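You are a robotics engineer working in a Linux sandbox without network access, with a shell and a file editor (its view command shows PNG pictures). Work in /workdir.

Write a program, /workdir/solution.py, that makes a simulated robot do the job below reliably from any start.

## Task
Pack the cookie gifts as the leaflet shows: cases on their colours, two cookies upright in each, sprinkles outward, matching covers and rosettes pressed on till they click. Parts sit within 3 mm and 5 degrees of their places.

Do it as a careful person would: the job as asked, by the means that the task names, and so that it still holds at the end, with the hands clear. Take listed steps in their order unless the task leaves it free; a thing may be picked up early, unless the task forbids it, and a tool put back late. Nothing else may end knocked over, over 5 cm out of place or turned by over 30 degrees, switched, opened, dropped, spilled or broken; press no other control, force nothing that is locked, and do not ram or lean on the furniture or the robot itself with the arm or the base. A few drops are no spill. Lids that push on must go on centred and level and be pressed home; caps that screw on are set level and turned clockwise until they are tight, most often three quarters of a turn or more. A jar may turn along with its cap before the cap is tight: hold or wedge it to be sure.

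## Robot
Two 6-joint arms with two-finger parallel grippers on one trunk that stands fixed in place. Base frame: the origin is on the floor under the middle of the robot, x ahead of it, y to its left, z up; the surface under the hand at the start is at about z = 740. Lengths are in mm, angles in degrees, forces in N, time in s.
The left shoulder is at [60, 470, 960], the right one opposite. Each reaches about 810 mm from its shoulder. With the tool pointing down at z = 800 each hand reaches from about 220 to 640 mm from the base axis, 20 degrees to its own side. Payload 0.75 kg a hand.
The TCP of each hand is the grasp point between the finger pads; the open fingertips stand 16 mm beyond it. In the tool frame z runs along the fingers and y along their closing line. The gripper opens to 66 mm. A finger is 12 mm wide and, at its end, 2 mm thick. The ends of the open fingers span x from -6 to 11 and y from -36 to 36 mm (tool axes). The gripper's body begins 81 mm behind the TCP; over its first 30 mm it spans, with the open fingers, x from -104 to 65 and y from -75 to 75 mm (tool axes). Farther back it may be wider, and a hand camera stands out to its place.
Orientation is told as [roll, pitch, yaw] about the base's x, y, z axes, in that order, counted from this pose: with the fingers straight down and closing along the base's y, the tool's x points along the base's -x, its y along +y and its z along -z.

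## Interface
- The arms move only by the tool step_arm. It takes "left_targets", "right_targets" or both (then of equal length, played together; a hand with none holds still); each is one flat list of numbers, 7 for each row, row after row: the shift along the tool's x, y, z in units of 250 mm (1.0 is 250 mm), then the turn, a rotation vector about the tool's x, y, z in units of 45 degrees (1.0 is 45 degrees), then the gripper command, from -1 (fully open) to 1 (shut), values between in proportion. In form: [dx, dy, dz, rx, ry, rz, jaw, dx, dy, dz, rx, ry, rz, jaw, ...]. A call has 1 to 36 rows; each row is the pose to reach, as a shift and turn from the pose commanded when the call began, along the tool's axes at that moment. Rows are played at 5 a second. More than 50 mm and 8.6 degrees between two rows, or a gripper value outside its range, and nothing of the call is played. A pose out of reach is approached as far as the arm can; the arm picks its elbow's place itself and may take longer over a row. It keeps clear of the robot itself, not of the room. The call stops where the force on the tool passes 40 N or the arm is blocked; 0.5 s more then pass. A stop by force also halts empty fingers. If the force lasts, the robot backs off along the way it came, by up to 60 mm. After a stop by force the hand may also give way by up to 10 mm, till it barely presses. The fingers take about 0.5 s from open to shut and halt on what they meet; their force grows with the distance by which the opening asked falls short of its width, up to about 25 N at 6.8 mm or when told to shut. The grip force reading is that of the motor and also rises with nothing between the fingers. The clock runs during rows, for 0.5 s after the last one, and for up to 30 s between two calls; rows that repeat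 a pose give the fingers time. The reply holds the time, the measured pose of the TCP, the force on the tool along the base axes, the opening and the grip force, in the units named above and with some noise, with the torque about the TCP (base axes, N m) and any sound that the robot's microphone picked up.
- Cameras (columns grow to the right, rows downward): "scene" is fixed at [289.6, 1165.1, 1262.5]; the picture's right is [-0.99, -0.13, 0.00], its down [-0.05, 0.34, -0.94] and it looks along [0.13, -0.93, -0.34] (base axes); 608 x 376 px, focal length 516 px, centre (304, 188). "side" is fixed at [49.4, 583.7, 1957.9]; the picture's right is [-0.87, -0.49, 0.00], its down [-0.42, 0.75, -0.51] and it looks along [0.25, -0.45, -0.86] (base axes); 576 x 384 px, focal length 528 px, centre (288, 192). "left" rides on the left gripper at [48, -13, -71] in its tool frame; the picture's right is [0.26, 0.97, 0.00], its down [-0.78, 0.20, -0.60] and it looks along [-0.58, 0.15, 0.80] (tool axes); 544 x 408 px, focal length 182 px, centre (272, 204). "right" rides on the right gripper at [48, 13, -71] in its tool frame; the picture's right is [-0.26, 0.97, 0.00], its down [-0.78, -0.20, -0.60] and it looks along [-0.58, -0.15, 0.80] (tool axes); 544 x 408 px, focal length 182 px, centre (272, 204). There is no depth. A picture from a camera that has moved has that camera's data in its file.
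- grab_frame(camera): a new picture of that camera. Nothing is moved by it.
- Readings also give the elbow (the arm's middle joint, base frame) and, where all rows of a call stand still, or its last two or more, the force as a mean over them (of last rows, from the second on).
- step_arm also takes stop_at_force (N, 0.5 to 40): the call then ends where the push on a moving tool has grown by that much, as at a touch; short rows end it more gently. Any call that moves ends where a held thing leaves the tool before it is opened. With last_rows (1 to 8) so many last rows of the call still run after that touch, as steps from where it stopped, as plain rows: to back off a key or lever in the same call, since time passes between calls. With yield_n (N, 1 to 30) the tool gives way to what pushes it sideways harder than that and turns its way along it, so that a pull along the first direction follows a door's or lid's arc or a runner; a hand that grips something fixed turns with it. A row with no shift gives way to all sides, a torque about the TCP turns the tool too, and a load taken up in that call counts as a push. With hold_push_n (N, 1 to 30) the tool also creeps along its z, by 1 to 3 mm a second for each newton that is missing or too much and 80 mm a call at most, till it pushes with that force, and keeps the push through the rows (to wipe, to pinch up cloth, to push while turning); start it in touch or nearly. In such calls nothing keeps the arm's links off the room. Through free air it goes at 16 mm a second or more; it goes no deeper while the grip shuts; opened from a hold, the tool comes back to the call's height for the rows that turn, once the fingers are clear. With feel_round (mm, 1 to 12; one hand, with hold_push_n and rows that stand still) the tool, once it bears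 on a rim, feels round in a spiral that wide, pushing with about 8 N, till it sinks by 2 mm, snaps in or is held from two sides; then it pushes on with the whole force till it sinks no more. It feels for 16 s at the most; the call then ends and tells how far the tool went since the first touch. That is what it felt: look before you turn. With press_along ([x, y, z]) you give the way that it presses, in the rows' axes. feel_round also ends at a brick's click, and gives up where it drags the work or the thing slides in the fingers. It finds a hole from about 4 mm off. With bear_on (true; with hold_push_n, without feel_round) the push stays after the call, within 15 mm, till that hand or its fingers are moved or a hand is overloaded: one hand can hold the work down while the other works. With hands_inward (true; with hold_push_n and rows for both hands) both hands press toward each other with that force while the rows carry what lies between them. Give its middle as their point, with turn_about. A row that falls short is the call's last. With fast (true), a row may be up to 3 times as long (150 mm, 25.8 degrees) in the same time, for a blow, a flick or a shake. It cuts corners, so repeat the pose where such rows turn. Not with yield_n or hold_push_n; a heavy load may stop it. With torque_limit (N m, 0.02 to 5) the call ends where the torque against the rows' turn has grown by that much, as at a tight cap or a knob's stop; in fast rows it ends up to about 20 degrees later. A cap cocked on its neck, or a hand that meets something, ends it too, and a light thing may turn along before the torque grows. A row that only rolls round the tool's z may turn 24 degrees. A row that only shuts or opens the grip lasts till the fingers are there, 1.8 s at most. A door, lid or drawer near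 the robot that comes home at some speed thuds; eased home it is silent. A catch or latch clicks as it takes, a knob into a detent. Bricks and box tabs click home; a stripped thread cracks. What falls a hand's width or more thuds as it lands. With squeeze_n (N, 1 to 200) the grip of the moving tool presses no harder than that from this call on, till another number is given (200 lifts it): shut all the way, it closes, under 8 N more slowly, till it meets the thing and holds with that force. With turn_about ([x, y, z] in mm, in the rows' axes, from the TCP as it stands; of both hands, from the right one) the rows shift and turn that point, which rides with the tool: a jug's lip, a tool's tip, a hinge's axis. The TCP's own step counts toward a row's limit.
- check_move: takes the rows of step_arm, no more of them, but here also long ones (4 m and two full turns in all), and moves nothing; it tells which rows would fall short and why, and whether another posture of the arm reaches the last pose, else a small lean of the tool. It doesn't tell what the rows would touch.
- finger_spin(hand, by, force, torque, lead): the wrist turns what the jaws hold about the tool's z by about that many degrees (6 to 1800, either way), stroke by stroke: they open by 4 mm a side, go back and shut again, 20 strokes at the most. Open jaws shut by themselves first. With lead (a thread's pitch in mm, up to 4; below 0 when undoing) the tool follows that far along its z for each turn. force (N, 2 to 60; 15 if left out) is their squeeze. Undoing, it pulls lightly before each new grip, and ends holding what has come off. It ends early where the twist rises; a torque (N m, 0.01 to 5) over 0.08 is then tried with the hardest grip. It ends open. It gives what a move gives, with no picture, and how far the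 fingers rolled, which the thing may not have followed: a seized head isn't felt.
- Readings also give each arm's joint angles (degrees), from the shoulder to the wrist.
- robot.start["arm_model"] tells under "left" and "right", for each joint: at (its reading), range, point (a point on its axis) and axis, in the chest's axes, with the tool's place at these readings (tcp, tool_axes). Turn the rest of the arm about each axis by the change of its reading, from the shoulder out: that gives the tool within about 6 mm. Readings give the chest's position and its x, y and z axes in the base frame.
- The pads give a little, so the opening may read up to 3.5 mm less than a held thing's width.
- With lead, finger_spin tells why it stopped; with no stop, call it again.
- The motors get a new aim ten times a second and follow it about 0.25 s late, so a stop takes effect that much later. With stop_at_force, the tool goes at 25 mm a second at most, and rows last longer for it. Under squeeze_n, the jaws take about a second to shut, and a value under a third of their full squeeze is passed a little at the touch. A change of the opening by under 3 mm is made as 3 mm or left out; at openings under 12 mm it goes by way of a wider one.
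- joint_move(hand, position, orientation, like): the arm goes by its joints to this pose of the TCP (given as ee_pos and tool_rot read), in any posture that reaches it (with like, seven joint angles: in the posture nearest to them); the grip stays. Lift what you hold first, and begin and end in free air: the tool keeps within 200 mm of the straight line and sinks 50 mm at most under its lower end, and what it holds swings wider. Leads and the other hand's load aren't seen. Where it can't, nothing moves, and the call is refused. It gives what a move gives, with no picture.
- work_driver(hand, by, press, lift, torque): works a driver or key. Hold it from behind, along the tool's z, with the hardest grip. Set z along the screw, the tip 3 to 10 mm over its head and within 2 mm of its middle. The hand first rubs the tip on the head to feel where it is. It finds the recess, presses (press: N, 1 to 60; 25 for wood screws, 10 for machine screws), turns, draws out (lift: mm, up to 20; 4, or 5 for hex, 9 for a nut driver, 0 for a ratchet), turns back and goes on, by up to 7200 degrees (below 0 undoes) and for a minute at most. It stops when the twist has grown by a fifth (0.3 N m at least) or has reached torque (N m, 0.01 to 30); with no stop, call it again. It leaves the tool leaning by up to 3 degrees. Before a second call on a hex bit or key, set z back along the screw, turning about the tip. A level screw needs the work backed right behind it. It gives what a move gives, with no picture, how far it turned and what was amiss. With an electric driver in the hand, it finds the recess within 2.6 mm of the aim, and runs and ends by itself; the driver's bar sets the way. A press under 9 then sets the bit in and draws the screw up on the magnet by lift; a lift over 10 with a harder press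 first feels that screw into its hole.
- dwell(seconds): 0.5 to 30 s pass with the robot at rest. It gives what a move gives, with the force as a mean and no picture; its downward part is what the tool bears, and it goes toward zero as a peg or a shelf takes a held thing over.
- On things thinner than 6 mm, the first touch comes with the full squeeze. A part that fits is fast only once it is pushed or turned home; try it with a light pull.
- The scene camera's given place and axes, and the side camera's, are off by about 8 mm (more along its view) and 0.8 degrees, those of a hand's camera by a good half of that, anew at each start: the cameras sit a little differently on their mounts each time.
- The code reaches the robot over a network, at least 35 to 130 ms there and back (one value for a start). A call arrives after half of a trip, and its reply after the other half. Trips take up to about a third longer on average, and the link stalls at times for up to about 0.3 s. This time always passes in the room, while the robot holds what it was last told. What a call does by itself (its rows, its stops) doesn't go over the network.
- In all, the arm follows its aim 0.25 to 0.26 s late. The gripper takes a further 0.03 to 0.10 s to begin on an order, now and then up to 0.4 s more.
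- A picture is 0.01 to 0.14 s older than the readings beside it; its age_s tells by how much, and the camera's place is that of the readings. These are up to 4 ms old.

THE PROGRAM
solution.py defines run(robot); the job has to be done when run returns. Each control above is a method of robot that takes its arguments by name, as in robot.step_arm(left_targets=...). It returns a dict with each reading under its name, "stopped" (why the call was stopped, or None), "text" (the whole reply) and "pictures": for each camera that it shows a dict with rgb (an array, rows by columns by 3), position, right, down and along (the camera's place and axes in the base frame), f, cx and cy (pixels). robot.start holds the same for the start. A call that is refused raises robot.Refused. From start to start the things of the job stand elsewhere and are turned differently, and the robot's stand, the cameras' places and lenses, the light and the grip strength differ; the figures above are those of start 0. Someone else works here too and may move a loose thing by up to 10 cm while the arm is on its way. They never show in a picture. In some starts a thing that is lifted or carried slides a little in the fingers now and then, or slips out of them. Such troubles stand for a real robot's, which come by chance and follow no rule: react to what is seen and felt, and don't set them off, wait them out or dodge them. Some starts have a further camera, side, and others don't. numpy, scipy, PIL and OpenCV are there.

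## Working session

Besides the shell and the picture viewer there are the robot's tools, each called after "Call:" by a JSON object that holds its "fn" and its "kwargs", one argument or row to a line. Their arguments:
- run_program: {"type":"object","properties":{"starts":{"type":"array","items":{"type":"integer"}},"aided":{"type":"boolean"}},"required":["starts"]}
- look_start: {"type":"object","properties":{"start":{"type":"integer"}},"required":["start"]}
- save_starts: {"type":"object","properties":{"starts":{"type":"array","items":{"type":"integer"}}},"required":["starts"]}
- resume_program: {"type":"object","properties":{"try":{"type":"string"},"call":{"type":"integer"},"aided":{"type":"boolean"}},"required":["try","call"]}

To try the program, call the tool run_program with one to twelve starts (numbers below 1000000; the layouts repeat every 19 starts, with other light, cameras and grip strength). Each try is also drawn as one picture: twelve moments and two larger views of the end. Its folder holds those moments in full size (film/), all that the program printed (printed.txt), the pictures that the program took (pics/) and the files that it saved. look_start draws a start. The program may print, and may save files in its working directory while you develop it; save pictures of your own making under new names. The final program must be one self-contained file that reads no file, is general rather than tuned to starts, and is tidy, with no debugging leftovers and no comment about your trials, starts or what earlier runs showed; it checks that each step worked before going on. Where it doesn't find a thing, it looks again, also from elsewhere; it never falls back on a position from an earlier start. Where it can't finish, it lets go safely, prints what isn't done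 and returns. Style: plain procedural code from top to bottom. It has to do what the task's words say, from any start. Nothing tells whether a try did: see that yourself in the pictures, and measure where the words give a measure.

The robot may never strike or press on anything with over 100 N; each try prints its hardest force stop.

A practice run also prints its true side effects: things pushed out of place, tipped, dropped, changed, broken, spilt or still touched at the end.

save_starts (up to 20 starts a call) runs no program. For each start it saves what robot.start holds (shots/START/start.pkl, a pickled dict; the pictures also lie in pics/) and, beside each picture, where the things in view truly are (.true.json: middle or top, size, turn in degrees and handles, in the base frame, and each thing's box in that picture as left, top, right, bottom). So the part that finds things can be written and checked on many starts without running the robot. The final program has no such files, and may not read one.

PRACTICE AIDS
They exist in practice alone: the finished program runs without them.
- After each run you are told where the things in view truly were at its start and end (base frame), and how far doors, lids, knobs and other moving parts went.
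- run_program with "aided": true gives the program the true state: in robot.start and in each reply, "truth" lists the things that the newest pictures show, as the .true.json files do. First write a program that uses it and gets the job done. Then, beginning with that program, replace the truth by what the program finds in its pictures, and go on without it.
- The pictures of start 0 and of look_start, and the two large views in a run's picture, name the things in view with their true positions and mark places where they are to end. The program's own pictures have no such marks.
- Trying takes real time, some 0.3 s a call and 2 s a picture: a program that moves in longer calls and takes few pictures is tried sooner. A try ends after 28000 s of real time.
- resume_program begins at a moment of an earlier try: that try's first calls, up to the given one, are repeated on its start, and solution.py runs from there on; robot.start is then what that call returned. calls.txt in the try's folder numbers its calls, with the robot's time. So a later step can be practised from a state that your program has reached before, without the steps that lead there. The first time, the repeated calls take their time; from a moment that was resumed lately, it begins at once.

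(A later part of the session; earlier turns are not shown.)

```bash
cd /workdir && ls && cat mk.sh && wc -l src/*.py && cp -r src src_v034 && ls dev tmp | head -80
```

```text
__pycache__
dev
mk.sh
pics
runs
shots
solution.py
src
src_v025
src_v026b
src_v029
start0
sy.sh
tmp
#!/bin/bash
# usage: mk.sh extra files...
cd /workdir; cat src/*.py "$@" dev/rec.py > solution.py; python -m py_compile solution.py && wc -l solution.py
   83 src/a_geometry.py
  214 src/b_arm.py
  216 src/c_shapes.py
  192 src/d_vision.py
  137 src/e_search.py
  235 src/f_scene.py
  262 src/g_motion.py
  122 src/h_survey.py
  390 src/i_handling.py
  210 src/j_task.py
 2061 total
dev:
base.py
bundle.py
bundle2.py
calls.py
collect.py
drop.py
dry.py
e1.py
e2.py
e3.py
e4.py
ed.py
found.py
grips.py
kin.py
mkres.py
mont.py
part.py
pm.py
rec.py
replay.py
sf.py
state.py
vis0.py
x1.py
x10.py
x11.py
x12.py
x13.py
x2.py
x3.py
x4.py
x5.py
x6.py
x7.py
x8.py
x9.py
xlib.py

tmp:
X0.pkl
a.png
am.py
b.png
b1.py
b2.py
b3.py
ba.py
c.png
c1.py
c2.py
c3.py
c4.py
cal2.pkl
cams.pkl
cams2.pkl
ck.py
col.py
cookieD.pkl
cov.py
d1.py
d2.py
d3.py
discs.pkl
dr1.py
dr2.py
dr3.py
dr4.py
dr5.py
dr6.py
drops_026.pkl
e.py
e1.py
e2.py
e3.py
e4.py
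e5.py
e6.py
ev.sh
```

```bash
cd /workdir && cat src/a_*.py src/b_*.py src/c_*.py
```

```text
"""Packs three cookie gifts: cases, cookies, covers and rosettes, in the leaflet's order.

Lengths are in mm and angles in degrees. A pose is a 4 x 4 matrix in the base frame.
"""
import contextlib
import itertools

import cv2
import numpy as np
from scipy.spatial import ConvexHull
from scipy.spatial.transform import Rotation


# ---------------------------------------------------------------- geometry

def pose(position=(0, 0, 0), turn=(0, 0, 0)):
    """The pose with this position and this rotation vector."""
    T = np.eye(4)
    T[:3, :3] = cv2.Rodrigues(np.radians(np.array(turn, float)))[0]
    T[:3, 3] = position
    return T


def shift(x=0.0, y=0.0, z=0.0):
    return pose((x, y, z))


def spin(x=0.0, y=0.0, z=0.0):
    return pose(turn=(x, y, z))


def twist(step):
    return pose(step[:3], step[3:6])


def untwist(T):
    return np.r_[T[:3, 3], Rotation.from_matrix(T[:3, :3]).as_rotvec(degrees=True)]


def inv(T):
    U = np.eye(4)
    U[:3, :3] = T[:3, :3].T
    U[:3, 3] = -T[:3, :3].T @ T[:3, 3]
    return U


def carry(T, points):
    return np.asarray(points, float) @ T[:3, :3].T + T[:3, 3]


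def norm(v):
    return np.linalg.norm(v, axis=-1)


def unit(v):
    return v / (norm(v)[..., None] + 1e-12)


def apart(A, B):
    """Distance and angle between two poses."""
    d = untwist(inv(A) @ B)
    return norm(d[:3]), norm(d[3:])


def yaw_of(T):
    return np.degrees(np.arctan2(T[1, 0], T[0, 0]))


def tilt_of(T):
    return np.degrees(np.arccos(np.clip(T[2, 2], -1, 1)))


def level(x, y, z, yaw):
    return pose((x, y, z), (0, 0, yaw))


def wrap(angle, period=360):
    return (angle + period / 2) % period - period / 2


def numeric_jacobian(function, x, step=0.01):
    value = function(x)
    return value, np.array([(function(x + step * e) - value) / step for e in np.eye(len(x))]).T


# ---------------------------------------------------------------- arms

HANDS = ("left", "right")
SIDE = {"left": 1.0, "right": -1.0}
SHOULDER = {hand: np.array([60.0, 470.0 * SIDE[hand], 960.0]) for hand in HANDS}
UPPER_ARM, ELBOW_BEND = np.hypot(60, 300), np.degrees(np.arctan2(60, 300))
FOREARM, HAND_LENGTH = 300.0, 199.7
REACH = 594.0                                       # shoulder to wrist, with some bend left
TRUNK_X = 135.0                                     # the wrist stays ahead of this, the gripper's motor farther
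JOINT_LOW = np.array([-135, -100, 15, -110, 12, -158])
JOINT_HIGH = np.array([135, 68, 172, 110, 121, 158])
JOINT_SPARE = np.array([20, 2, 4, 25, 8, 14])       # what plans leave unused of each joint's range
DOWN = spin(y=180)                                  # fingers down, closing along the base's y
OPEN = 66.0
SOFTNESS = 0.15                                     # degrees that a joint gives for each N m

ROBOT = {}
ARM = {}


class Trouble(Exception):
    """A step that did not work out."""


def forward(hand, q):
    """The tool's pose at these joint angles."""
    upper = shift(*SHOULDER[hand]) @ spin(z=q[0]) @ spin(y=q[1])
    wrist = upper @ pose((60, 0, 300), (0, q[2], 0)) @ pose((0, 0, FOREARM), (0, 0, q[3]))
    return wrist @ spin(y=q[4]) @ pose((0, 0, HAND_LENGTH), (0, 0, q[5]))


def wrist_of(T):
    return T[:3, 3] - HAND_LENGTH * T[:3, 2]


def inverse(hand, T):
    """The joint angles for a pose; the arm is taken as straight if it is too far."""
    d = wrist_of(T) - SHOULDER[hand]
    span = min(norm(d), UPPER_ARM + FOREARM - 0.01)
    bend = np.arccos((span ** 2 - UPPER_ARM ** 2 - FOREARM ** 2) / (2 * UPPER_ARM * FOREARM))
    rise = np.arccos((UPPER_ARM ** 2 + span ** 2 - FOREARM ** 2) / (2 * UPPER_ARM * span))
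    q = np.degrees([np.arctan2(d[1], d[0]), np.arctan2(norm(d[:2]), d[2]) - rise, bend])
    q += [0, -ELBOW_BEND, ELBOW_BEND]
    M = inv(spin(z=q[0]) @ spin(y=q[1] + q[2])) @ T
    wrist = [np.arctan2(M[1, 2], M[0, 2]), np.arccos(np.clip(M[2, 2], -1, 1)), np.arctan2(M[2, 1], -M[2, 0])]
    return np.r_[q, np.degrees(wrist)]


def reachable(hand, T, spare=0):
    if norm(wrist_of(T) - SHOULDER[hand]) > REACH + 11 * spare:
        return False
    if wrist_of(T)[0] - 110 * max(T[0, 0], 0) - 30 * abs(T[0, 1]) < TRUNK_X - 25 * spare:
        return False
    q = inverse(hand, T) - ARM[hand]["offset"]
    return bool(np.all(q > JOINT_LOW - spare * JOINT_SPARE) and np.all(q < JOINT_HIGH + spare * JOINT_SPARE))


def take_readings(reply):
    ROBOT["heard"] += str(reply.get("heard", ""))
    for hand in HANDS:
        T = shift(*reply[hand + "_ee_pos"])
        T[:3, :3] = Rotation.from_euler("xyz", reply[hand + "_tool_rot"], degrees=True).as_matrix()
        ARM[hand].update(q=inverse(hand, T @ DOWN), width=float(reply[hand + "_width"]),
                         grip=float(reply[hand + "_grip_force"]))
    return reply


def tool_pose(hand):
    """Where the tool truly is: the motors' readings with the calibrated offsets."""
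    return forward(hand, ARM[hand]["q"] + ARM[hand]["offset"])


def joint_lag(hand, q):
    """By how much an aim has to lead each joint: for its load, and for its friction."""
    upper, fore = np.sin(np.radians([q[1] + ELBOW_BEND, q[1] + q[2]]))
    out = np.sin(np.radians(q[1] + q[2] + q[4]))
    load = upper + 0.8 * fore + 0.15 * out
    sag = np.array([0.0, -0.85 * load, -0.43 * fore, 0.0, 0.45 * out, 0.0])
    return sag + ARM[hand]["sag"], np.array([0.12, 0.06 + 0.54 * abs(load), 0.37, 0.07, 0.17, 0.13])


def restate_aim(hand):
    """Commands the present pose outright, so that the pose that rows count from is known."""
    arm = ARM[hand]
    T = forward(hand, arm["q"] + joint_lag(hand, arm["q"])[0])
    angles = Rotation.from_matrix((T @ DOWN)[:3, :3]).as_euler("xyz", degrees=True)
    arm.update(aim=T, aim_known=False)
    with contextlib.suppress(ROBOT["link"].Refused):
        take_readings(ROBOT["link"].joint_move(hand=hand, position=T[:3, 3].tolist(), orientation=angles.tolist()))
        arm["aim_known"] = True


def play(hand, aims, **options):
    """Plays joint aims as rows of step_arm. Returns the last reply."""
    arm = ARM[hand]
    poses, last = [], inverse(hand, arm["aim"])
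    for q in aims:
        far, turned = apart(forward(hand, last), forward(hand, q))
        parts = int(max(far / 46, turned / 8.0)) + 1
        poses += [forward(hand, last + (q - last) * (k + 1) / parts) for k in range(parts)]
        last = q
    for first in range(0, len(poses), 36):
        batch = poses[first:first + 36]
        rows = [np.r_[untwist(inv(arm["aim"]) @ T) / np.repeat([250, 45], 3), 1 - 2 * arm["jaw"] / OPEN]
                for T in batch]
        reply = take_readings(ROBOT["link"].step_arm(**{hand + "_targets": np.ravel(rows).tolist()}, **options))
        arm["aim"] = batch[-1]
        if reply["stopped"]:
            restate_aim(hand)
            raise Trouble(reply["stopped"])
        if "short by" in reply["text"] or not arm["aim_known"]:
            say('SHORT', reply['text'][reply['text'].find('short by') - 60:][:100])  #dbg
            restate_aim(hand)
    return reply


def path_to(hand, start, goal, stride):
    """Joint angles along a straight line of the wrist, slow at both ends."""
    A, B = forward(hand, start), forward(hand, goal)
    far, turned = apart(A, B)
    count = int(1.25 * max(far / stride, max(turned, abs(goal[5] - start[5])) / 7.0)) + 1
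    path = []
    for t in np.arange(1, count + 1) / count:
        t = (t + t * t * (3 - 2 * t)) / 2
        axis = unit(A[:3, 2] * (1 - t) + B[:3, 2] * t)
        across = unit(np.cross([0.0, 1.0, 0.0], axis))
        T = np.eye(4)
        T[:3] = np.c_[across, np.cross(axis, across), axis,
                      wrist_of(A) * (1 - t) + wrist_of(B) * t + HAND_LENGTH * axis]
        path.append(np.r_[inverse(hand, T)[:5], start[5] * (1 - t) + goal[5] * t])
    return path


def path_through(hand, goals, stride):
    path = [ARM[hand]["q"]]
    for goal in goals:
        path += path_to(hand, path[-1], inverse(hand, goal) - ARM[hand]["offset"], stride)
    return path


def move(hand, *goals, stride=38.0, free=True, **options):
    """Moves the tool through true poses; each joint's aim leads by what its friction takes."""
    if free and not reachable(hand, goals[-1], spare=1):
        raise Trouble("a pose is out of reach")
    arm, path, aims = ARM[hand], path_through(hand, goals, stride), []
    way, last = np.zeros(6), path[0]
    for q in path[1:]:
        moving = abs(q - last) > 0.05
        way, last = np.where(moving, np.sign(q - last), way), np.where(moving, q, last)
        sag, friction = joint_lag(hand, q)
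        aims.append(q + sag + way * friction)
    reply = play(hand, aims + aims[-1:], **options)
    if free:
        if apart(tool_pose(hand), goals[-1])[0] > 25:
            restate_aim(hand)
            raise Trouble("the hand did not get to its place")
        short = path[-1] - arm["q"]
        arm["sag"] += 0.12 * short * (way * (path[-1] - path[0]) > 0.5) * (abs(short) < 1.0)
    return reply


def settle(hand, goal, point, tolerance=0.5):
    """Brings a point of the tool to its place in the goal pose. The wrist, which sticks least, does the rest."""
    arm = ARM[hand]

    def miss(q):
        T = forward(hand, q + arm["offset"])
        return np.r_[carry(goal, point) - carry(T, point), 0.5 * untwist(goal @ inv(T))[5]]

    for _ in range(3):
        move(hand, goal, stride=10)
        if norm(miss(arm["q"])[:2]) < 2.5 and abs(miss(arm["q"])[2]) < 1.5:
            break
    aim = np.r_[(arm["q"] + joint_lag(hand, arm["q"])[0])[:3], inverse(hand, arm["aim"])[3:]]
    for attempt in range(4):
        error, slopes = numeric_jacobian(lambda q: miss(q)[[0, 1, 3]], arm["q"])
        if norm(error) < tolerance and attempt > 0:
            break
        step = np.clip(-np.linalg.solve(slopes[:, 3:], error), -1.5, 1.5)
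        sag, friction = (part[3:] for part in joint_lag(hand, arm["q"]))
        lead = aim[3:] - arm["q"][3:] - sag
        slack = np.sign(step) * np.clip(np.sign(step) * lead, friction, friction + 0.25)
        aim[3:] = arm["q"][3:] + sag + step + np.where(abs(step) > 0.08, slack, 0)
        play(hand, [aim, aim])
    return miss(arm["q"])[:3]


def relax(hand):
    """Takes the aim back to where the tool is, so that it pushes no more."""
    play(hand, [ARM[hand]["q"] + joint_lag(hand, ARM[hand]["q"])[0]])


def set_jaw(hand, opening, **options):
    ARM[hand]["jaw"] = float(np.clip(opening, 0, OPEN))
    return play(hand, [inverse(hand, ARM[hand]["aim"])], **options)


def start_arms(robot):
    ROBOT.update(link=robot, heard="", upset=False)
    for hand in HANDS:
        ARM[hand] = dict(offset=np.zeros(6), sag=np.zeros(6), gain=np.ones(3), jaw=OPEN)
    take_readings(robot.start)
    for hand in HANDS:
        ARM[hand]["given_mount"] = inv(tool_pose(hand)) @ camera_pose(robot.start["pictures"][hand])
        ARM[hand]["mount"] = ARM[hand]["given_mount"]
        restate_aim(hand)


def camera_pose(picture):
    T = shift(*picture["position"])
    T[:3, :3] = Rotation.from_matrix(np.c_[picture["right"], picture["down"], picture["along"]]).as_matrix()
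    return T


# ---------------------------------------------------------------- what the things look like
# A shape has edge points, convex solids that hide what is behind them, and coloured patches
# on its top. Its origin is the middle of its underside, and x is its long axis.

COLOURS = ("pink", "red", "teal")
TABLE_Z, BOARD_Z = 740.0, 748.0
BOARD_SIZE = (340.0, 860.0)
POCKET_X = {"pink": -92.0, "red": 0.0, "teal": 92.0}
POCKET_FLOOR, STAND_TOP = 12.0, 19.8
CASE_LEDGE, CASE_DIVIDER, CASE_TOP, SLOT_Y, SLOT_FLOOR = 16.1, 19.5, 24.0, 13.5, 3.0
CASE_LIP, COVER_TOP = (64.9, 45.3), 47.5
COOKIE_RADIUS, RACK_PITCH = 27.0, 36.0
# Where cookies stand. In a case, their sprinkles face its wall.
SLOTS = {"rack": [shift(0, slot * RACK_PITCH, 5) for slot in (-1, 0, 1)],
         "case": [spin(z=turn) @ shift(0, SLOT_Y, SLOT_FLOOR) for turn in (0, 180)]}
# A cookie that has fallen is called a disc; this is the cookie's frame in the disc's.
LYING = shift(-COOKIE_RADIUS, 0, 4) @ spin(y=90) @ spin(z=-90)

# How red, green and blue rise across an edge toward its inner side; "any" takes every change.
CONTRAST = {"white": (0, .5, .5), "dark": (-.33, -.33, -.33), "wood": (.8, 0, -.8), "teal": (-1, .6, .4),
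            "red": (1, -1, 0), "pink": (.2, -1, .8), "gold": (.5, 0, -1), "icing": (-.4, .4, .7),
            "any": (0, 0, 0)}


def line(a, b, inward, contrast, spacing=3.5):
    a, b = np.array(a, float), np.array(b, float)
    count = max(2, round(norm(b - a) / spacing))
    return [np.r_[a + (b - a) * (k + 0.7) / (count + 0.4), unit(b - a), inward, CONTRAST[contrast]]
            for k in range(count)]


def rectangle(length, width, z, contrast, inward=1, x=0.0, y=0.0, spacing=3.5):
    a, b, edges = length / 2, width / 2, []
    for s in (-1, 1):
        edges += line((x - a, y + s * b, z), (x + a, y + s * b, z), (0, -s * inward, 0), contrast, spacing)
        edges += line((x + s * a, y - b, z), (x + s * a, y + b, z), (-s * inward, 0, 0), contrast, spacing)
    return edges


def circle(radius, z, contrast, count):
    rays = [np.array([np.cos(a), np.sin(a), 0]) for a in np.arange(count) * 2 * np.pi / count]
    return [np.r_[radius * r + (0, 0, z), -r[1], r[0], 0, -r, CONTRAST[contrast]] for r in rays]


def rounded(place, radius, angles, contrast):
    """Points of a surface that curves about the place's y; they are edges only where seen at a graze."""
    rays = [(place @ spin(y=-angle))[:3, 0] for angle in angles]
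    return [np.r_[place[:3, 3] + radius * ray, 0, 0, 0, -ray, CONTRAST[contrast]] for ray in rays]


def box(length, width, bottom, top, x=0.0, y=0.0):
    return np.array(list(itertools.product((x - length / 2, x + length / 2), (y - width / 2, y + width / 2),
                                           (bottom, top))))


def walls(outer, inner, bottom, top, x=0.0):
    thick, middle = np.subtract(outer, inner) / 2, np.add(outer, inner) / 4
    return ([box(outer[0], thick[1], bottom, top, x, s * middle[1]) for s in (-1, 1)]
            + [box(thick[0], outer[1], bottom, top, x + s * middle[0]) for s in (-1, 1)])


def patches(colour, z, xs, ys):
    return [(colour, z, x, y) for x in xs for y in ys]


def shape(edges, solids=(), marks=(), period=180):
    edges = np.array(edges)
    corners = np.concatenate([edges[:, :3], *solids])
    planes = [np.resize(np.unique(ConvexHull(s).equations.round(6), axis=0), (12, 4)) for s in solids]
    return dict(points=edges[:, :3], along=edges[:, 3:6], inward=edges[:, 6:9], contrast=edges[:, 9:],
                solids=np.reshape(planes, (-1, 12, 4)), patches=marks, period=period,
                low=corners.min(0), high=corners.max(0))


def board_shape():
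    return shape(rectangle(*BOARD_SIZE, 0, "wood", spacing=10), [box(*BOARD_SIZE, -8, 0)])


def stand_shape():
    edges = rectangle(290, 84, STAND_TOP, "any", spacing=6) + rectangle(290, 84, 0, "dark", spacing=6)
    solids, marks = [box(290, 84, 0, POCKET_FLOOR)], []
    for colour, x in POCKET_X.items():
        edges += rectangle(73.1, 53.4, STAND_TOP, "any", x=x, spacing=4.5)
        edges += rectangle(70.6, 51, POCKET_FLOOR + 0.7, colour, x=x, spacing=4.5)
        solids += walls((106, 84), (73.1, 53.4), 0, STAND_TOP, x)
        marks += patches(colour, 14, (x - 30, x, x + 30), (-20, 0, 20))
        marks += patches("wood", STAND_TOP, (x - 43, x, x + 43), (-33, 33))
    return shape(edges, solids, marks, 360)


def case_shape(colour):
    body, lip, hollow = (70.7, 50.8), CASE_LIP, (58, 38.1)
    edges = rectangle(*lip, CASE_TOP, "white") + rectangle(*hollow, CASE_TOP, "white", -1)
    edges += rectangle(*body, CASE_LEDGE, "any", spacing=5) + rectangle(*body, 0, "any", spacing=5)
    for s in (-1, 1):
        edges += line((-27, 7.9 * s, CASE_DIVIDER), (27, 7.9 * s, CASE_DIVIDER), (0, -s, 0), "white")
        for t in (-1, 1):
            corner = (s * body[0] / 2, t * body[1] / 2)
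            edges += line((*corner, 0), (*corner, CASE_LEDGE), (-s, -t, 0), "any", 5)
    solids = walls(body, hollow, 0, CASE_LEDGE) + walls(lip, hollow, 0, CASE_TOP)
    solids += [box(58, 15.8, 0, CASE_DIVIDER), box(58, 38, 0, SLOT_FLOOR)]
    xs = (-24, -12, 0, 12, 24)
    marks = patches("white", 20, xs, (-4, 4)) + patches("white", 24, xs, (-21, 21))
    marks += patches("white", 24, (-31, 31), (-14, 0, 14)) + patches(colour, 20, xs, (-13.5, 13.5))
    marks += patches(colour, 17, xs, (-24.5, 24.5)) + patches(colour, 17, (-34.5, 34.5), (-14, 0, 14))
    return shape(edges, solids, marks)


def cover_shape(colour):
    a, b, rim = 35.5, 25.6, 8.6
    edges = circle(3, COVER_TOP + 4.5, "white", 10)
    for s in (-1, 1):
        edges += line((-a, 6 * s, COVER_TOP), (a, 6 * s, COVER_TOP), (0, -s, 0), colour)
        edges += line((s * a, -6, COVER_TOP), (s * a, 6, COVER_TOP), (-s, 0, 0), "any", 2)
        for z, up in ((0, 1), (rim, -1)):
            edges += line((-a, s * b, z), (a, s * b, z), (0, 0, up), colour, 4.5)
        for t in (-1, 1):
            edges += line((s * a, 6 * t, rim), (s * a, 6 * t, COVER_TOP), (0, -t, 0), colour)
            for z, up in ((0, 1), (rim, -1)):
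                edges += line((s * a, 7 * t, z), (s * a, b * t, z), (0, 0, up), colour)
    xs = (-31, -22, -13, 13, 22, 31)
    marks = patches(colour, 46, xs, (-3, 0, 3)) + patches("not " + colour, 46, xs, (-12, 12))
    marks += patches("white", 50, (0,), (-1, 0, 1))
    return shape(edges, [box(2 * a, 2 * b, 0, COVER_TOP)], marks)


def rack_shape(full=False):
    edges = rectangle(80, 110, 20, "any", spacing=5) + rectangle(80, 110, 0, "dark", spacing=5)
    marks = []
    for y in (-RACK_PITCH, 0, RACK_PITCH):
        edges += rectangle(56, 10, 20, "dark", y=y)
        marks += patches("icing", 50, (-16, -8, 0, 8, 16), (y,)) if full else []
        marks += patches("wood", 20, (-35, 35), (y - 12, y + 12))
    return shape(edges, [box(80, 110, 0, 20)], marks)


def cookie_outline(frame, trim=0.0):
    """Edges and solids of a cookie: five plain lobes below, five iced ones on top, its sprinkles toward +y."""
    middle, edges = frame @ shift(0, -1, COOKIE_RADIUS), []
    for lobe in (middle @ spin(y=around) @ shift(22.8 - trim) for around in range(18, 163, 36)):
        for y in (-2.1, -0.7, 0.7, 2.1):
            edges += rounded(lobe @ shift(y=y), 6.1, range(-70, 71, 10), "any")
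        for rim in (lobe @ spin(y=angle) @ shift(6.1, y) for angle in range(-75, 76, 25) for y in (-3, 3)):
            edges.append(np.r_[rim[:3, 3], rim[:3, 2], -rim[:3, 0], CONTRAST["any"]])
    for around in range(196, 345, 4):
        wave = np.radians(10 * (around - 270))
        rim = middle @ spin(y=around) @ shift(26.5 - trim + 1.1 * np.cos(wave)) @ spin(y=22 * np.sin(wave)) @ spin(x=90)
        edges += rounded(rim @ shift(z=-3), 0.8, range(-90, 0, 10), "any")
        edges += rounded(rim @ shift(z=2.7), 0.8, range(0, 91, 10), "any")
    for y in (-3.2, 3.7):
        border = carry(middle, [(-26, y, 3.8), (-14, y, 1.2), (8, y, 6), (26, y, 6.5)])
        edges += [e for a, b in zip(border, border[1:]) for e in line(a, b, frame[:3, 2], "icing", 2.5)]
    solids = [carry(middle @ spin(x=90), [e[:3] for z in (-half, half) for e in circle(radius, z, "any", 10)])
              for radius, half in ((26, 1.8), (22.5, 2.7))]
    return edges, solids


def cookie_shape():
    marks = patches("icing", 50, (-16, -8, 0, 8, 16), (-2, 0.5)) + patches("not icing", 50, (-12, 0, 12), (-12, 10))
    return shape(*cookie_outline(np.eye(4)), marks)


def disc_shape():
    marks = patches("icing", 7, (10,), (-20, -10, 0, 10, 20)) + patches("icing", 7, (17,), (-14, -5, 5, 14))
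    marks += patches("icing", 7, (23,), (-6, 0, 6)) + patches("gold", 7, (-2,), (-22, -8, 8, 22))
    marks += patches("gold", 7, (-14,), (-17, 0, 17)) + patches("gold", 7, (-23,), (0,))
    for x, y, *_ in circle(33, 0, "any", 14):
        marks.append(("not icing" if x > 0 else "not gold", 5, x, y))
    return shape(*cookie_outline(LYING, 0.7), marks, 360)


def cookie_end_shape(side):
    """The end of a cookie at this side of its x, where an iced lobe stands over a plain one."""
    edges = []
    for around, radius, contrast in ((18, 22.4, "wood"), (-18, 20.3 if side > 0 else 23.1, "icing")):
        for y in np.linspace(-3, 1, 6):
            lobe = level(0, y, COOKIE_RADIUS, 90 - 90 * side) @ spin(y=around) @ shift(radius)
            edges += rounded(lobe, 6.1, range(-70, 71, 10), contrast)
    return shape(edges)


def rosette_shape():
    edges = circle(4, 14, "any", 14)
    for turn in range(0, 360, 45):
        for y in (-2.8, -0.9, 0.9, 2.8):
            edges += rounded(spin(z=turn) @ shift(15.4, y, 8), 2.6, range(-60, 61, 10), "gold")
        for s in (-1, 1):
            edges += line(*carry(spin(z=turn), [(15, 3.75 * s, 8), (18, 3.75 * s, 8), (0, -s, 0)]), "gold")
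    hull = [e[:3] for e in circle(14, 0, "any", 5) + circle(12, 13.5, "any", 5)]
    marks = [("gold", 8, *e[:2]) for e in circle(12, 0, "any", 12) + circle(7, 0, "any", 6)]
    marks += [("not gold", 4, *e[:2]) for e in circle(24, 0, "any", 12)]
    return shape(edges, [np.array(hull)], marks, 45)


FINGER_EDGES = (((8.39, 0.21, 16.39), (2.96, 0.08, 16.15), (0, 0, -1)),
                ((-2.87, 0.48, 12.15), (-21.48, 5.62, -39.94), (1, 0, 0)),
                ((9.16, 4.53, 11.36), (16.2, 19.17, -22.88), (-1, 0, 0)),
                ((8.27, 0.71, -21.99), (9.45, 6.65, -40.72), (1, 0, 0)),
                ((1.77, 6.15, -55.92), (12.71, 7.67, -55.52), (0, 0, -1)),
                ((-18.6, 7.77, -59.09), (-18.65, 7.8, -63.67), (1, 0, 0)))
FINGER_HULL = np.array([(-3.5, -0.3, 17), (9.5, -0.3, 17), (-3.5, 3.5, 17), (9.5, 3.5, 17),
                        (-34, 7, -66), (22, 7, -66), (-34, 44, -66), (29, 44, -66), (-9, 0.2, -22), (9, 0.2, -22)])
TIPS = shift(3, 0, 16)                              # the middle between the fingertips, in the tool's frame


def fingers_shape(width):
    """Both fingers at this opening, in the tool's frame."""
    edges, solids = [], []
    for s in (-1, 1):
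        flip, half = np.array([1, s, 1]), np.array([0, width / 2, 0])
        for a, b, inward in FINGER_EDGES:
            edges += line((a + half) * flip, (b + half) * flip, inward, "dark", 1.2)
        solids.append((FINGER_HULL + half) * flip)
    return shape(edges), shape(edges, solids)["solids"]
```

```bash
cd /workdir && cat src/d_*.py src/e_*.py
```

```text
# ---------------------------------------------------------------- fitting shapes to pictures

BOARD_COLOUR = np.array([200.0, 165.0, 120.0])


def look(hand):
    """A new view from this hand's camera."""
    arm = ARM[hand]
    picture = ROBOT["link"].grab_frame(camera=hand)["pictures"][hand]
    return dict(hand=hand, q=arm["q"],
                image=np.asarray(picture["rgb"], np.float32) * arm["gain"].astype(np.float32),
                focal=picture["f"], centre=np.array([picture["cx"], picture["cy"]]) - 0.5,
                fingers=fingers_shape(arm["width"]))


def view_tool(view):
    return forward(view["hand"], view["q"] + ARM[view["hand"]]["offset"])


def view_camera(view):
    return view_tool(view) @ ARM[view["hand"]]["mount"]


def project(view, points):
    return points[..., :2] / np.maximum(points[..., 2:], 1e-3) * view["focal"] + view["centre"]


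def in_picture(view, points, margin=3):
    pixels = project(view, points)
    size = np.array(view["image"].shape[1::-1])
    return (points[..., 2] > 15) & np.all((pixels > margin) & (pixels < size - 1 - margin), -1)


def hidden(points, solids):
    """Which points (camera frame) lie behind one of the solids (planes in the camera frame)."""
    slope = np.tensordot(points, solids[..., :3], (1, 2))
    reach = -(solids[..., 3] + 0.1) / np.where(abs(slope) < 1e-9, 1e-9, slope)
    enter = np.where(slope < 0, reach, 0).max(2, initial=0)
    leave = np.where(slope < 0, 1, reach).min(2, initial=1)
    return (enter < leave).any(1)


def blockers(view, things):
    """The solids of the fingers and of these things, in the view's camera frame."""
    camera = view_camera(view)
    return np.concatenate([view["fingers"][1] @ ARM[view["hand"]]["mount"]]
                          + [t["shape"]["solids"] @ inv(t["pose"]) @ camera for t in things])


def finger_mask(view):
    if "mask" not in view:
        height, width = view["image"].shape[:2]
        grid = np.stack(np.meshgrid(np.arange(1.5, width, 4), np.arange(1.5, height, 4)), -1)
        rays = np.c_[(grid.reshape(-1, 2) - view["centre"]) / view["focal"], np.ones(grid.size // 2)]
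        mask = hidden(rays * 500, blockers(view, [])).reshape(grid.shape[:2])
        view["mask"] = cv2.resize(mask.astype(np.float32), (width, height))
    return view["mask"]


def sample(image, pixels):
    pixels = pixels.astype(np.float32)
    return cv2.remap(image, pixels[..., 0], pixels[..., 1], cv2.INTER_LINEAR, borderMode=cv2.BORDER_REPLICATE)


def outline(view, form, seen, solids):
    """The visible edge points of a shape at a pose in the camera frame: numbers, pixels, normals."""
    points = carry(seen, form["points"])
    along, inward = form["along"] @ seen[:3, :3].T, form["inward"] @ seen[:3, :3].T
    smooth = ~along.any(1)
    along[smooth] = np.cross(inward[smooth], unit(points[smooth]))
    ids = np.flatnonzero(in_picture(view, points) & (~smooth | (abs(np.sum(inward * unit(points), 1)) < 0.09)))
    ids = ids[~hidden(points[ids], np.concatenate([solids, form["solids"] @ inv(seen)]))]
    pixels = project(view, points[ids])
    along, inward = (project(view, points[ids] + 0.1 * way[ids]) - pixels for way in (along, inward))
    normals = unit(along[:, ::-1] * (-1, 1))
    return ids, pixels, normals * np.where(np.sum(inward * normals, 1) < 0, -1, 1)[:, None]


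def find_edges(view, contrast, pixels, normals, radius):
    """How far along each normal the best matching edge lies; NaN where there is none."""
    step = max(0.5, radius / 16)
    count = int(round(radius / step)) + 2
    offsets = np.arange(-count, count + 1) * step
    spots = pixels[:, None] + offsets[:, None] * normals[:, None]
    across = normals[:, None, ::-1] * (-1, 1) * max(1, step)
    values = sum(sample(view["image"], spots + k * across) for k in (-1, 0, 1)) / 3
    change = values[:, 4:] - values[:, :-4]
    strength = np.where(contrast.any(1)[:, None], np.sum(change * contrast[:, None], 2), 0.58 * norm(change))
    strength /= values.mean((1, 2))[:, None] + 25
    if radius > 12 and view.get("masked", True):
        covered = sample(finger_mask(view), spots)
        strength *= (covered[:, 4:] + covered[:, :-4]) < 0.01
    low, mid, high, offsets = strength[:, :-2], strength[:, 1:-1], strength[:, 2:], offsets[3:-3]
    peaks = np.where((mid > low) & (mid >= high) & (mid > 0.06), np.minimum(mid, 0.35), 0)
    best = np.arange(len(pixels)), np.argmax(peaks * np.exp(-0.85 * (offsets / radius) ** 2), 1)
    between = (low[best] - high[best]) / np.minimum(low[best] - 2 * mid[best] + high[best], -1e-9)
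    return np.where(peaks[best] > 0, offsets[best[1]] + 0.5 * step * between, np.nan)


def match(view, form, seen, solids, radius):
    """Edge offsets of a shape (pixels), and how they change with a twist of the shape."""
    ids, pixels, normals = outline(view, form, seen, solids)
    if not len(ids):
        return np.zeros(0), np.zeros((0, 6))
    points = carry(seen, form["points"][ids])
    pull = np.c_[normals, -np.sum(normals * points[:, :2], 1) / points[:, 2]] * view["focal"] / points[:, 2:]
    pull = pull @ seen[:3, :3]
    return (find_edges(view, form["contrast"][ids], pixels, normals, radius),
            np.c_[pull, np.radians(np.cross(form["points"][ids], pull))])


def adjust(sightings, poses_of, spread, radii, x=None):
    """Fits the unknowns x (expected 0, give or take spread) to the edges in the pictures.

    sightings lists (view, shape, hiding solids); poses_of(x) gives each shape's pose in its camera's
    frame. Returns x, and for each sighting how many edge points fit and how many are in view.
    """
    x = np.zeros(len(spread)) if x is None else x.copy()
    prior = np.diag(1 / np.square(spread))
    for radius in radii:
        poses = np.array(poses_of(x))
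        steps = np.array([np.linalg.inv(poses) @ poses_of(x + 0.01 * e) for e in np.eye(len(x))])
        chain = np.concatenate([steps[..., :3, 3], np.degrees(steps[..., [2, 0, 1], [1, 2, 0]])], -1) / 0.01
        found = [match(view, form, seen, solids, radius) for (view, form, solids), seen in zip(sightings, poses)]
        offsets = np.concatenate([f[0] for f in found])
        slopes = np.concatenate([f[1] @ chain[:, k].T for k, f in enumerate(found)])
        good, step = ~np.isnan(offsets), np.zeros(len(x))
        for scale in radius * np.array([0.6, 0.4, 0.25, 0.18]):
            rest = offsets[good] - slopes[good] @ step
            weighed = slopes[good].T / (1 + (rest / scale) ** 2) ** 2 / (2.5 * scale) ** 2
            step = np.linalg.solve(weighed @ slopes[good] + prior, weighed @ offsets[good] - prior @ x)
        x += step
    fits = [(np.sum(abs(f[0] - f[1] @ chain[:, k].T @ step) < 1.0), len(f[0])) for k, f in enumerate(found)]
    return x, np.array(fits)


# ---------------------------------------------------------------- calibration

def calibrate_mount(hand, views):
    """Finds the camera's true place on the hand from the fingers, which stand out in the mean of all views."""
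    view = dict(views[0], image=np.mean([v["image"] for v in views], 0), masked=False)
    form, given = view["fingers"][0], ARM[hand]["given_mount"]
    spread = np.array([3, 3, 6, 0.35, 0.35, 0.35])
    sighting, results = [(view, form, form["solids"])], []
    for start in itertools.product((-4, 0, 4), (-4, 0, 4), (-12, -4, 4, 12), (0,), (0,), (0,)):
        x, fits = adjust(sighting, lambda x: [inv(given @ twist(x))], spread, (24, 12, 6, 3, 2.5), np.array(start, float))
        results.append((fits[0, 0], list(x)))
    ARM[hand]["mount"] = ARM[hand]["finger_mount"] = given @ twist(max(results)[1])
    say('mount', max(results)[0], np.round(max(results)[1], 1))  #dbg


def nudged(thing, step):
    """The thing's pose after a small step in its free directions."""
    full = np.zeros(6)
    full[thing["free"]] = step
    return thing["pose"] @ twist(full)


def calibrate_arms(views, things, radii, slack):
    """Fits the joint offsets of both arms and the poses of these things to all views at once."""
    arm_spread = np.array([1.5, 1.5, 1.5, 3, 3, 3, 0.3, 0.3, 0.3, 0.15, 0.15, 0.15])
    spread = np.concatenate([arm_spread, arm_spread] + [np.array(slack)[t["free"]] for t in things])
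    cuts = np.cumsum([12, 12] + [len(t["free"]) for t in things])[:-1]
    sightings = [(v, t["shape"], blockers(v, [o for o in things if o is not t])) for v in views for t in things]

    def poses_of(x):
        parts = np.split(x, cuts)
        arms = dict(zip(HANDS, parts))
        places = [nudged(t, step) for t, step in zip(things, parts[2:])]
        cameras = [forward(v["hand"], v["q"] + arms[v["hand"]][:6]) @ ARM[v["hand"]]["finger_mount"]
                   @ twist(arms[v["hand"]][6:]) for v in views]
        return [inv(camera) @ place for camera in cameras for place in places]

    x = np.zeros(len(spread))
    for k, hand in enumerate(HANDS):
        x[12 * k:12 * k + 12] = np.r_[ARM[hand]["offset"], untwist(inv(ARM[hand]["finger_mount"]) @ ARM[hand]["mount"])]
    parts = np.split(adjust(sightings, poses_of, spread, radii, x)[0], cuts)
    for hand, part in zip(HANDS, parts):
        ARM[hand].update(offset=part[:6], mount=ARM[hand]["finger_mount"] @ twist(part[6:]))
    for thing, step in zip(things, parts[2:]):
        thing["pose"] = nudged(thing, step)


def board_colour(view, board):
    """The colour of the board's lit parts in this view."""
    grid = np.stack(np.meshgrid(np.arange(-160, 161, 8), np.arange(-420, 421, 8), 0), -1).reshape(-1, 3)
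    points = carry(inv(view_camera(view)) @ board["pose"], grid)
    pixels = project(view, points[in_picture(view, points)])[None]
    colours = sample(view["image"], pixels)[0][sample(finger_mask(view), pixels)[0] < 0.01]
    return np.median(colours[colours[:, 0] >= np.percentile(colours[:, 0], 40)], 0)


# ---------------------------------------------------------------- searching for things

FLAT, ANY_WAY = [0, 1, 2, 5], [0, 1, 2, 3, 4, 5]    # the directions in which a fit may move a thing
SPRINKLED = 0.18


def ramp(value, zero, one):
    return np.clip((value - zero) / (one - zero), 0, 1)


def colour_map(view, colour):
    """How much each pixel looks like this colour, from 0 to 1."""
    if "colours" not in view:
        r, g, b = cv2.split(cv2.GaussianBlur(view["image"], (0, 0), 0.6) + 4)
        hue = (g - b) / (abs(r - np.minimum(g, b)) + 2)
        rose = ramp(hue, 0.36, 0.22) * ramp(g / r, 0.92, 0.82) * ramp(r, 35, 55)
        view["colours"] = dict(
            white=ramp(np.minimum(b, g) / r, 0.7, 0.82) * ramp(g, 90, 140) * ramp(b / r, 1.2, 1.08),
            teal=ramp(g / r, 1.02, 1.15) * ramp(b / g, 1.08, 1.0),
            pink=rose * ramp(b / r, 0.3, 0.55), red=rose * ramp(b / r, 0.72, 0.45), rose=rose,
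            wood=ramp(hue, 0.2, 0.33) * ramp(g / r, 0.92, 0.86),
            icing=ramp(g / r, 0.85, 0.91) * ramp(b / g, 0.92, 0.85) * ramp(g, 65, 100),
            gold=ramp(b / r, 0.46, 0.34) * ramp(g / r, 0.45, 0.6))
    return 1 - view["colours"][colour[4:]] if colour.startswith("not ") else view["colours"][colour]


def plan_view(views, colour, z, corner, size, cell):
    """The colour map of a level plane, seen from above and averaged over the views."""
    total, weight = np.full(size[::-1], 0.003, np.float32), np.full(size[::-1], 0.01, np.float32)
    for view in views:
        plane = (inv(view_camera(view)) @ shift(*corner, z))[:3, [0, 1, 3]] * (cell, cell, 1)
        lens = np.array([[view["focal"], 0, view["centre"][0]], [0, view["focal"], view["centre"][1]], [0, 0, 1]])
        depth = plane[2, 0] * np.arange(size[0]) + plane[2, 1] * np.arange(size[1])[:, None] + plane[2, 2]
        value, clear = (cv2.warpPerspective(image, lens @ plane, size, flags=cv2.INTER_LINEAR | cv2.WARP_INVERSE_MAP)
                        for image in (colour_map(view, colour), 1 - finger_mask(view)))
        clear *= (depth > 20) * (250 / np.maximum(depth, 120)) ** 2
        total += value * clear
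        weight += clear
    return total / weight


def patch_spots(form):
    return np.reshape([(x, y, z) for _, z, x, y in form["patches"]], (-1, 3))


def turned_round(form, z):
    """Level attitudes of a shape at this height."""
    step = min(7.5, 270 / norm(patch_spots(form)[:, :2]).max())
    return [level(0, 0, z, yaw) for yaw in np.arange(0, form["period"], step)]


def tipped(form, tilt):
    """Attitudes of a shape that is tipped by this much, any way, and rests on the board or on a low thing."""
    tips = [spin(y=tilt) @ spin(z=way) for way in range(0, form["period"] if tilt else 1, 30)]
    return [level(0, 0, floor - carry(tip, form["points"])[:, 2].min(), yaw) @ tip
            for tip in tips for floor in BOARD_Z + np.array([-2, 10, 22]) for yaw in range(0, 360, 15)]


def likely_places(views, form, centre, half, attitudes, count):
    """The poses within centre +- half at which the shape's patches match best, in one of these attitudes."""
    cell, maps = 2.5, {}
    spots = np.array([carry(attitude, patch_spots(form)) for attitude in attitudes])
    margin = int(abs(spots[..., :2]).max() / cell) + 2
    inner = (2 * np.array(half) / cell).astype(int)
    corner, size = np.subtract(centre, half) - margin * cell, tuple(int(n) for n in inner + 2 * margin)
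    best, which = np.zeros(inner[::-1], np.float32), np.zeros(inner[::-1], int)
    for k, cells in enumerate(np.round(spots / (cell, cell, 1)).astype(int) + (margin, margin, 0)):
        score = 0
        for (colour, *_), (i, j, z) in zip(form["patches"], cells):
            if (colour, z) not in maps:
                maps[colour, z] = plan_view(views, colour, z, corner, size, cell)
            score = score + maps[colour, z][j:j + inner[1], i:i + inner[0]]
        which[score > best] = k
        best = np.maximum(best, score)
    places = []
    for _ in range(count):
        j, i = np.unravel_index(np.argmax(best), best.shape)
        places.append(shift(*(corner + (np.array([i, j]) + margin) * cell)) @ attitudes[which[j, i]])
        cv2.circle(best, (int(i), int(j)), 6, 0, -1)
    return places


def refine(views, thing, others, reach=6.0, spread=(8, 8, 4, 6, 6, 10)):
    """The thing's pose fitted to its edges, the share of them that fit, and how many were in view."""
    sightings = [(view, thing["shape"], blockers(view, others)) for view in views]
    eyes = [inv(view_camera(view)) for view in views]
    depth = min(norm(carry(eye, thing["pose"][:3, 3])) for eye in eyes)
    radius = max(3.0, reach * views[0]["focal"] / depth)
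    x, fits = adjust(sightings, lambda x: [eye @ nudged(thing, x) for eye in eyes],
                     np.array(spread)[thing["free"]], np.geomspace(radius, 2.5, 5))
    fit, seen = fits.sum(0)
    return dict(pose=nudged(thing, x), share=fit / max(seen, 1), seen=seen)


def face_colours(view, place, spots, others):
    """Those of the spots (frame of the place) that are in view, and their red, green and blue."""
    points = carry(inv(view_camera(view)) @ place, spots)
    clear = in_picture(view, points) & ~hidden(points, blockers(view, others))
    return spots[clear], sample(view["image"], project(view, points)[None])[0][clear].T + 4


def speckled(colours):
    """How much pink specks stand out among these colours; from SPRINKLED on, they are sprinkles."""
    r, g, b = colours
    pink = (r - 2 * g + b) / (r + 16)
    return np.percentile(pink, 98.5) - np.median(pink) if len(pink) else 0.0


def refine_disc(views, disc, others, **how):
    """Fits a loose disc. Its outline tells little of its turn and its height; icing and sprinkles show how it lies."""
    face = np.array([(x, y, 7) for x in range(-21, 22) for y in range(-21, 22) if np.hypot(x, y) < 21.5])
    iced_way, face_up = np.zeros(3), False
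    for view in views:
        spots, (r, g, b) = face_colours(view, disc["pose"], face, others)
        if len(spots) > 0.7 * len(face) and unit((inv(disc["pose"]) @ view_camera(view))[:3, 3])[2] > 0.45:
            pale = np.minimum(b / r, 0.8) - r / 1000
            iced = pale > np.percentile(pale, 58)
            iced_way += (iced - iced.mean()) @ spots
            face_up |= speckled((r, g, b)) > SPRINKLED
    slant, flip = (9, shift(z=8) @ spin(x=180)) if face_up else (-8, np.eye(4))
    turn = np.degrees(np.arctan2(iced_way[1], iced_way[0])) + slant if iced_way.any() else 0
    free = [0, 1, 5] if disc["free"] == FLAT else disc["free"]
    fit = refine(views, dict(disc, pose=disc["pose"] @ spin(z=turn) @ flip, free=free), others, **how)
    return dict(fit, pose=fit["pose"] @ flip)


def colour_share(views, form, place, others):
    """How well the shape's patches that are in view show their colours, from 0 to 1."""
    values = []
    for view in views:
        points = carry(inv(view_camera(view)) @ place, patch_spots(form))
        clear = in_picture(view, points) & ~hidden(points, blockers(view, others))
        pixels = np.round(project(view, points)).astype(int)
        values += [colour_map(view, form["patches"][k][0])[pixels[k, 1], pixels[k, 0]] for k in np.flatnonzero(clear)]
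    return float(np.sum(values) + 0.5) / (len(values) + 1)
```

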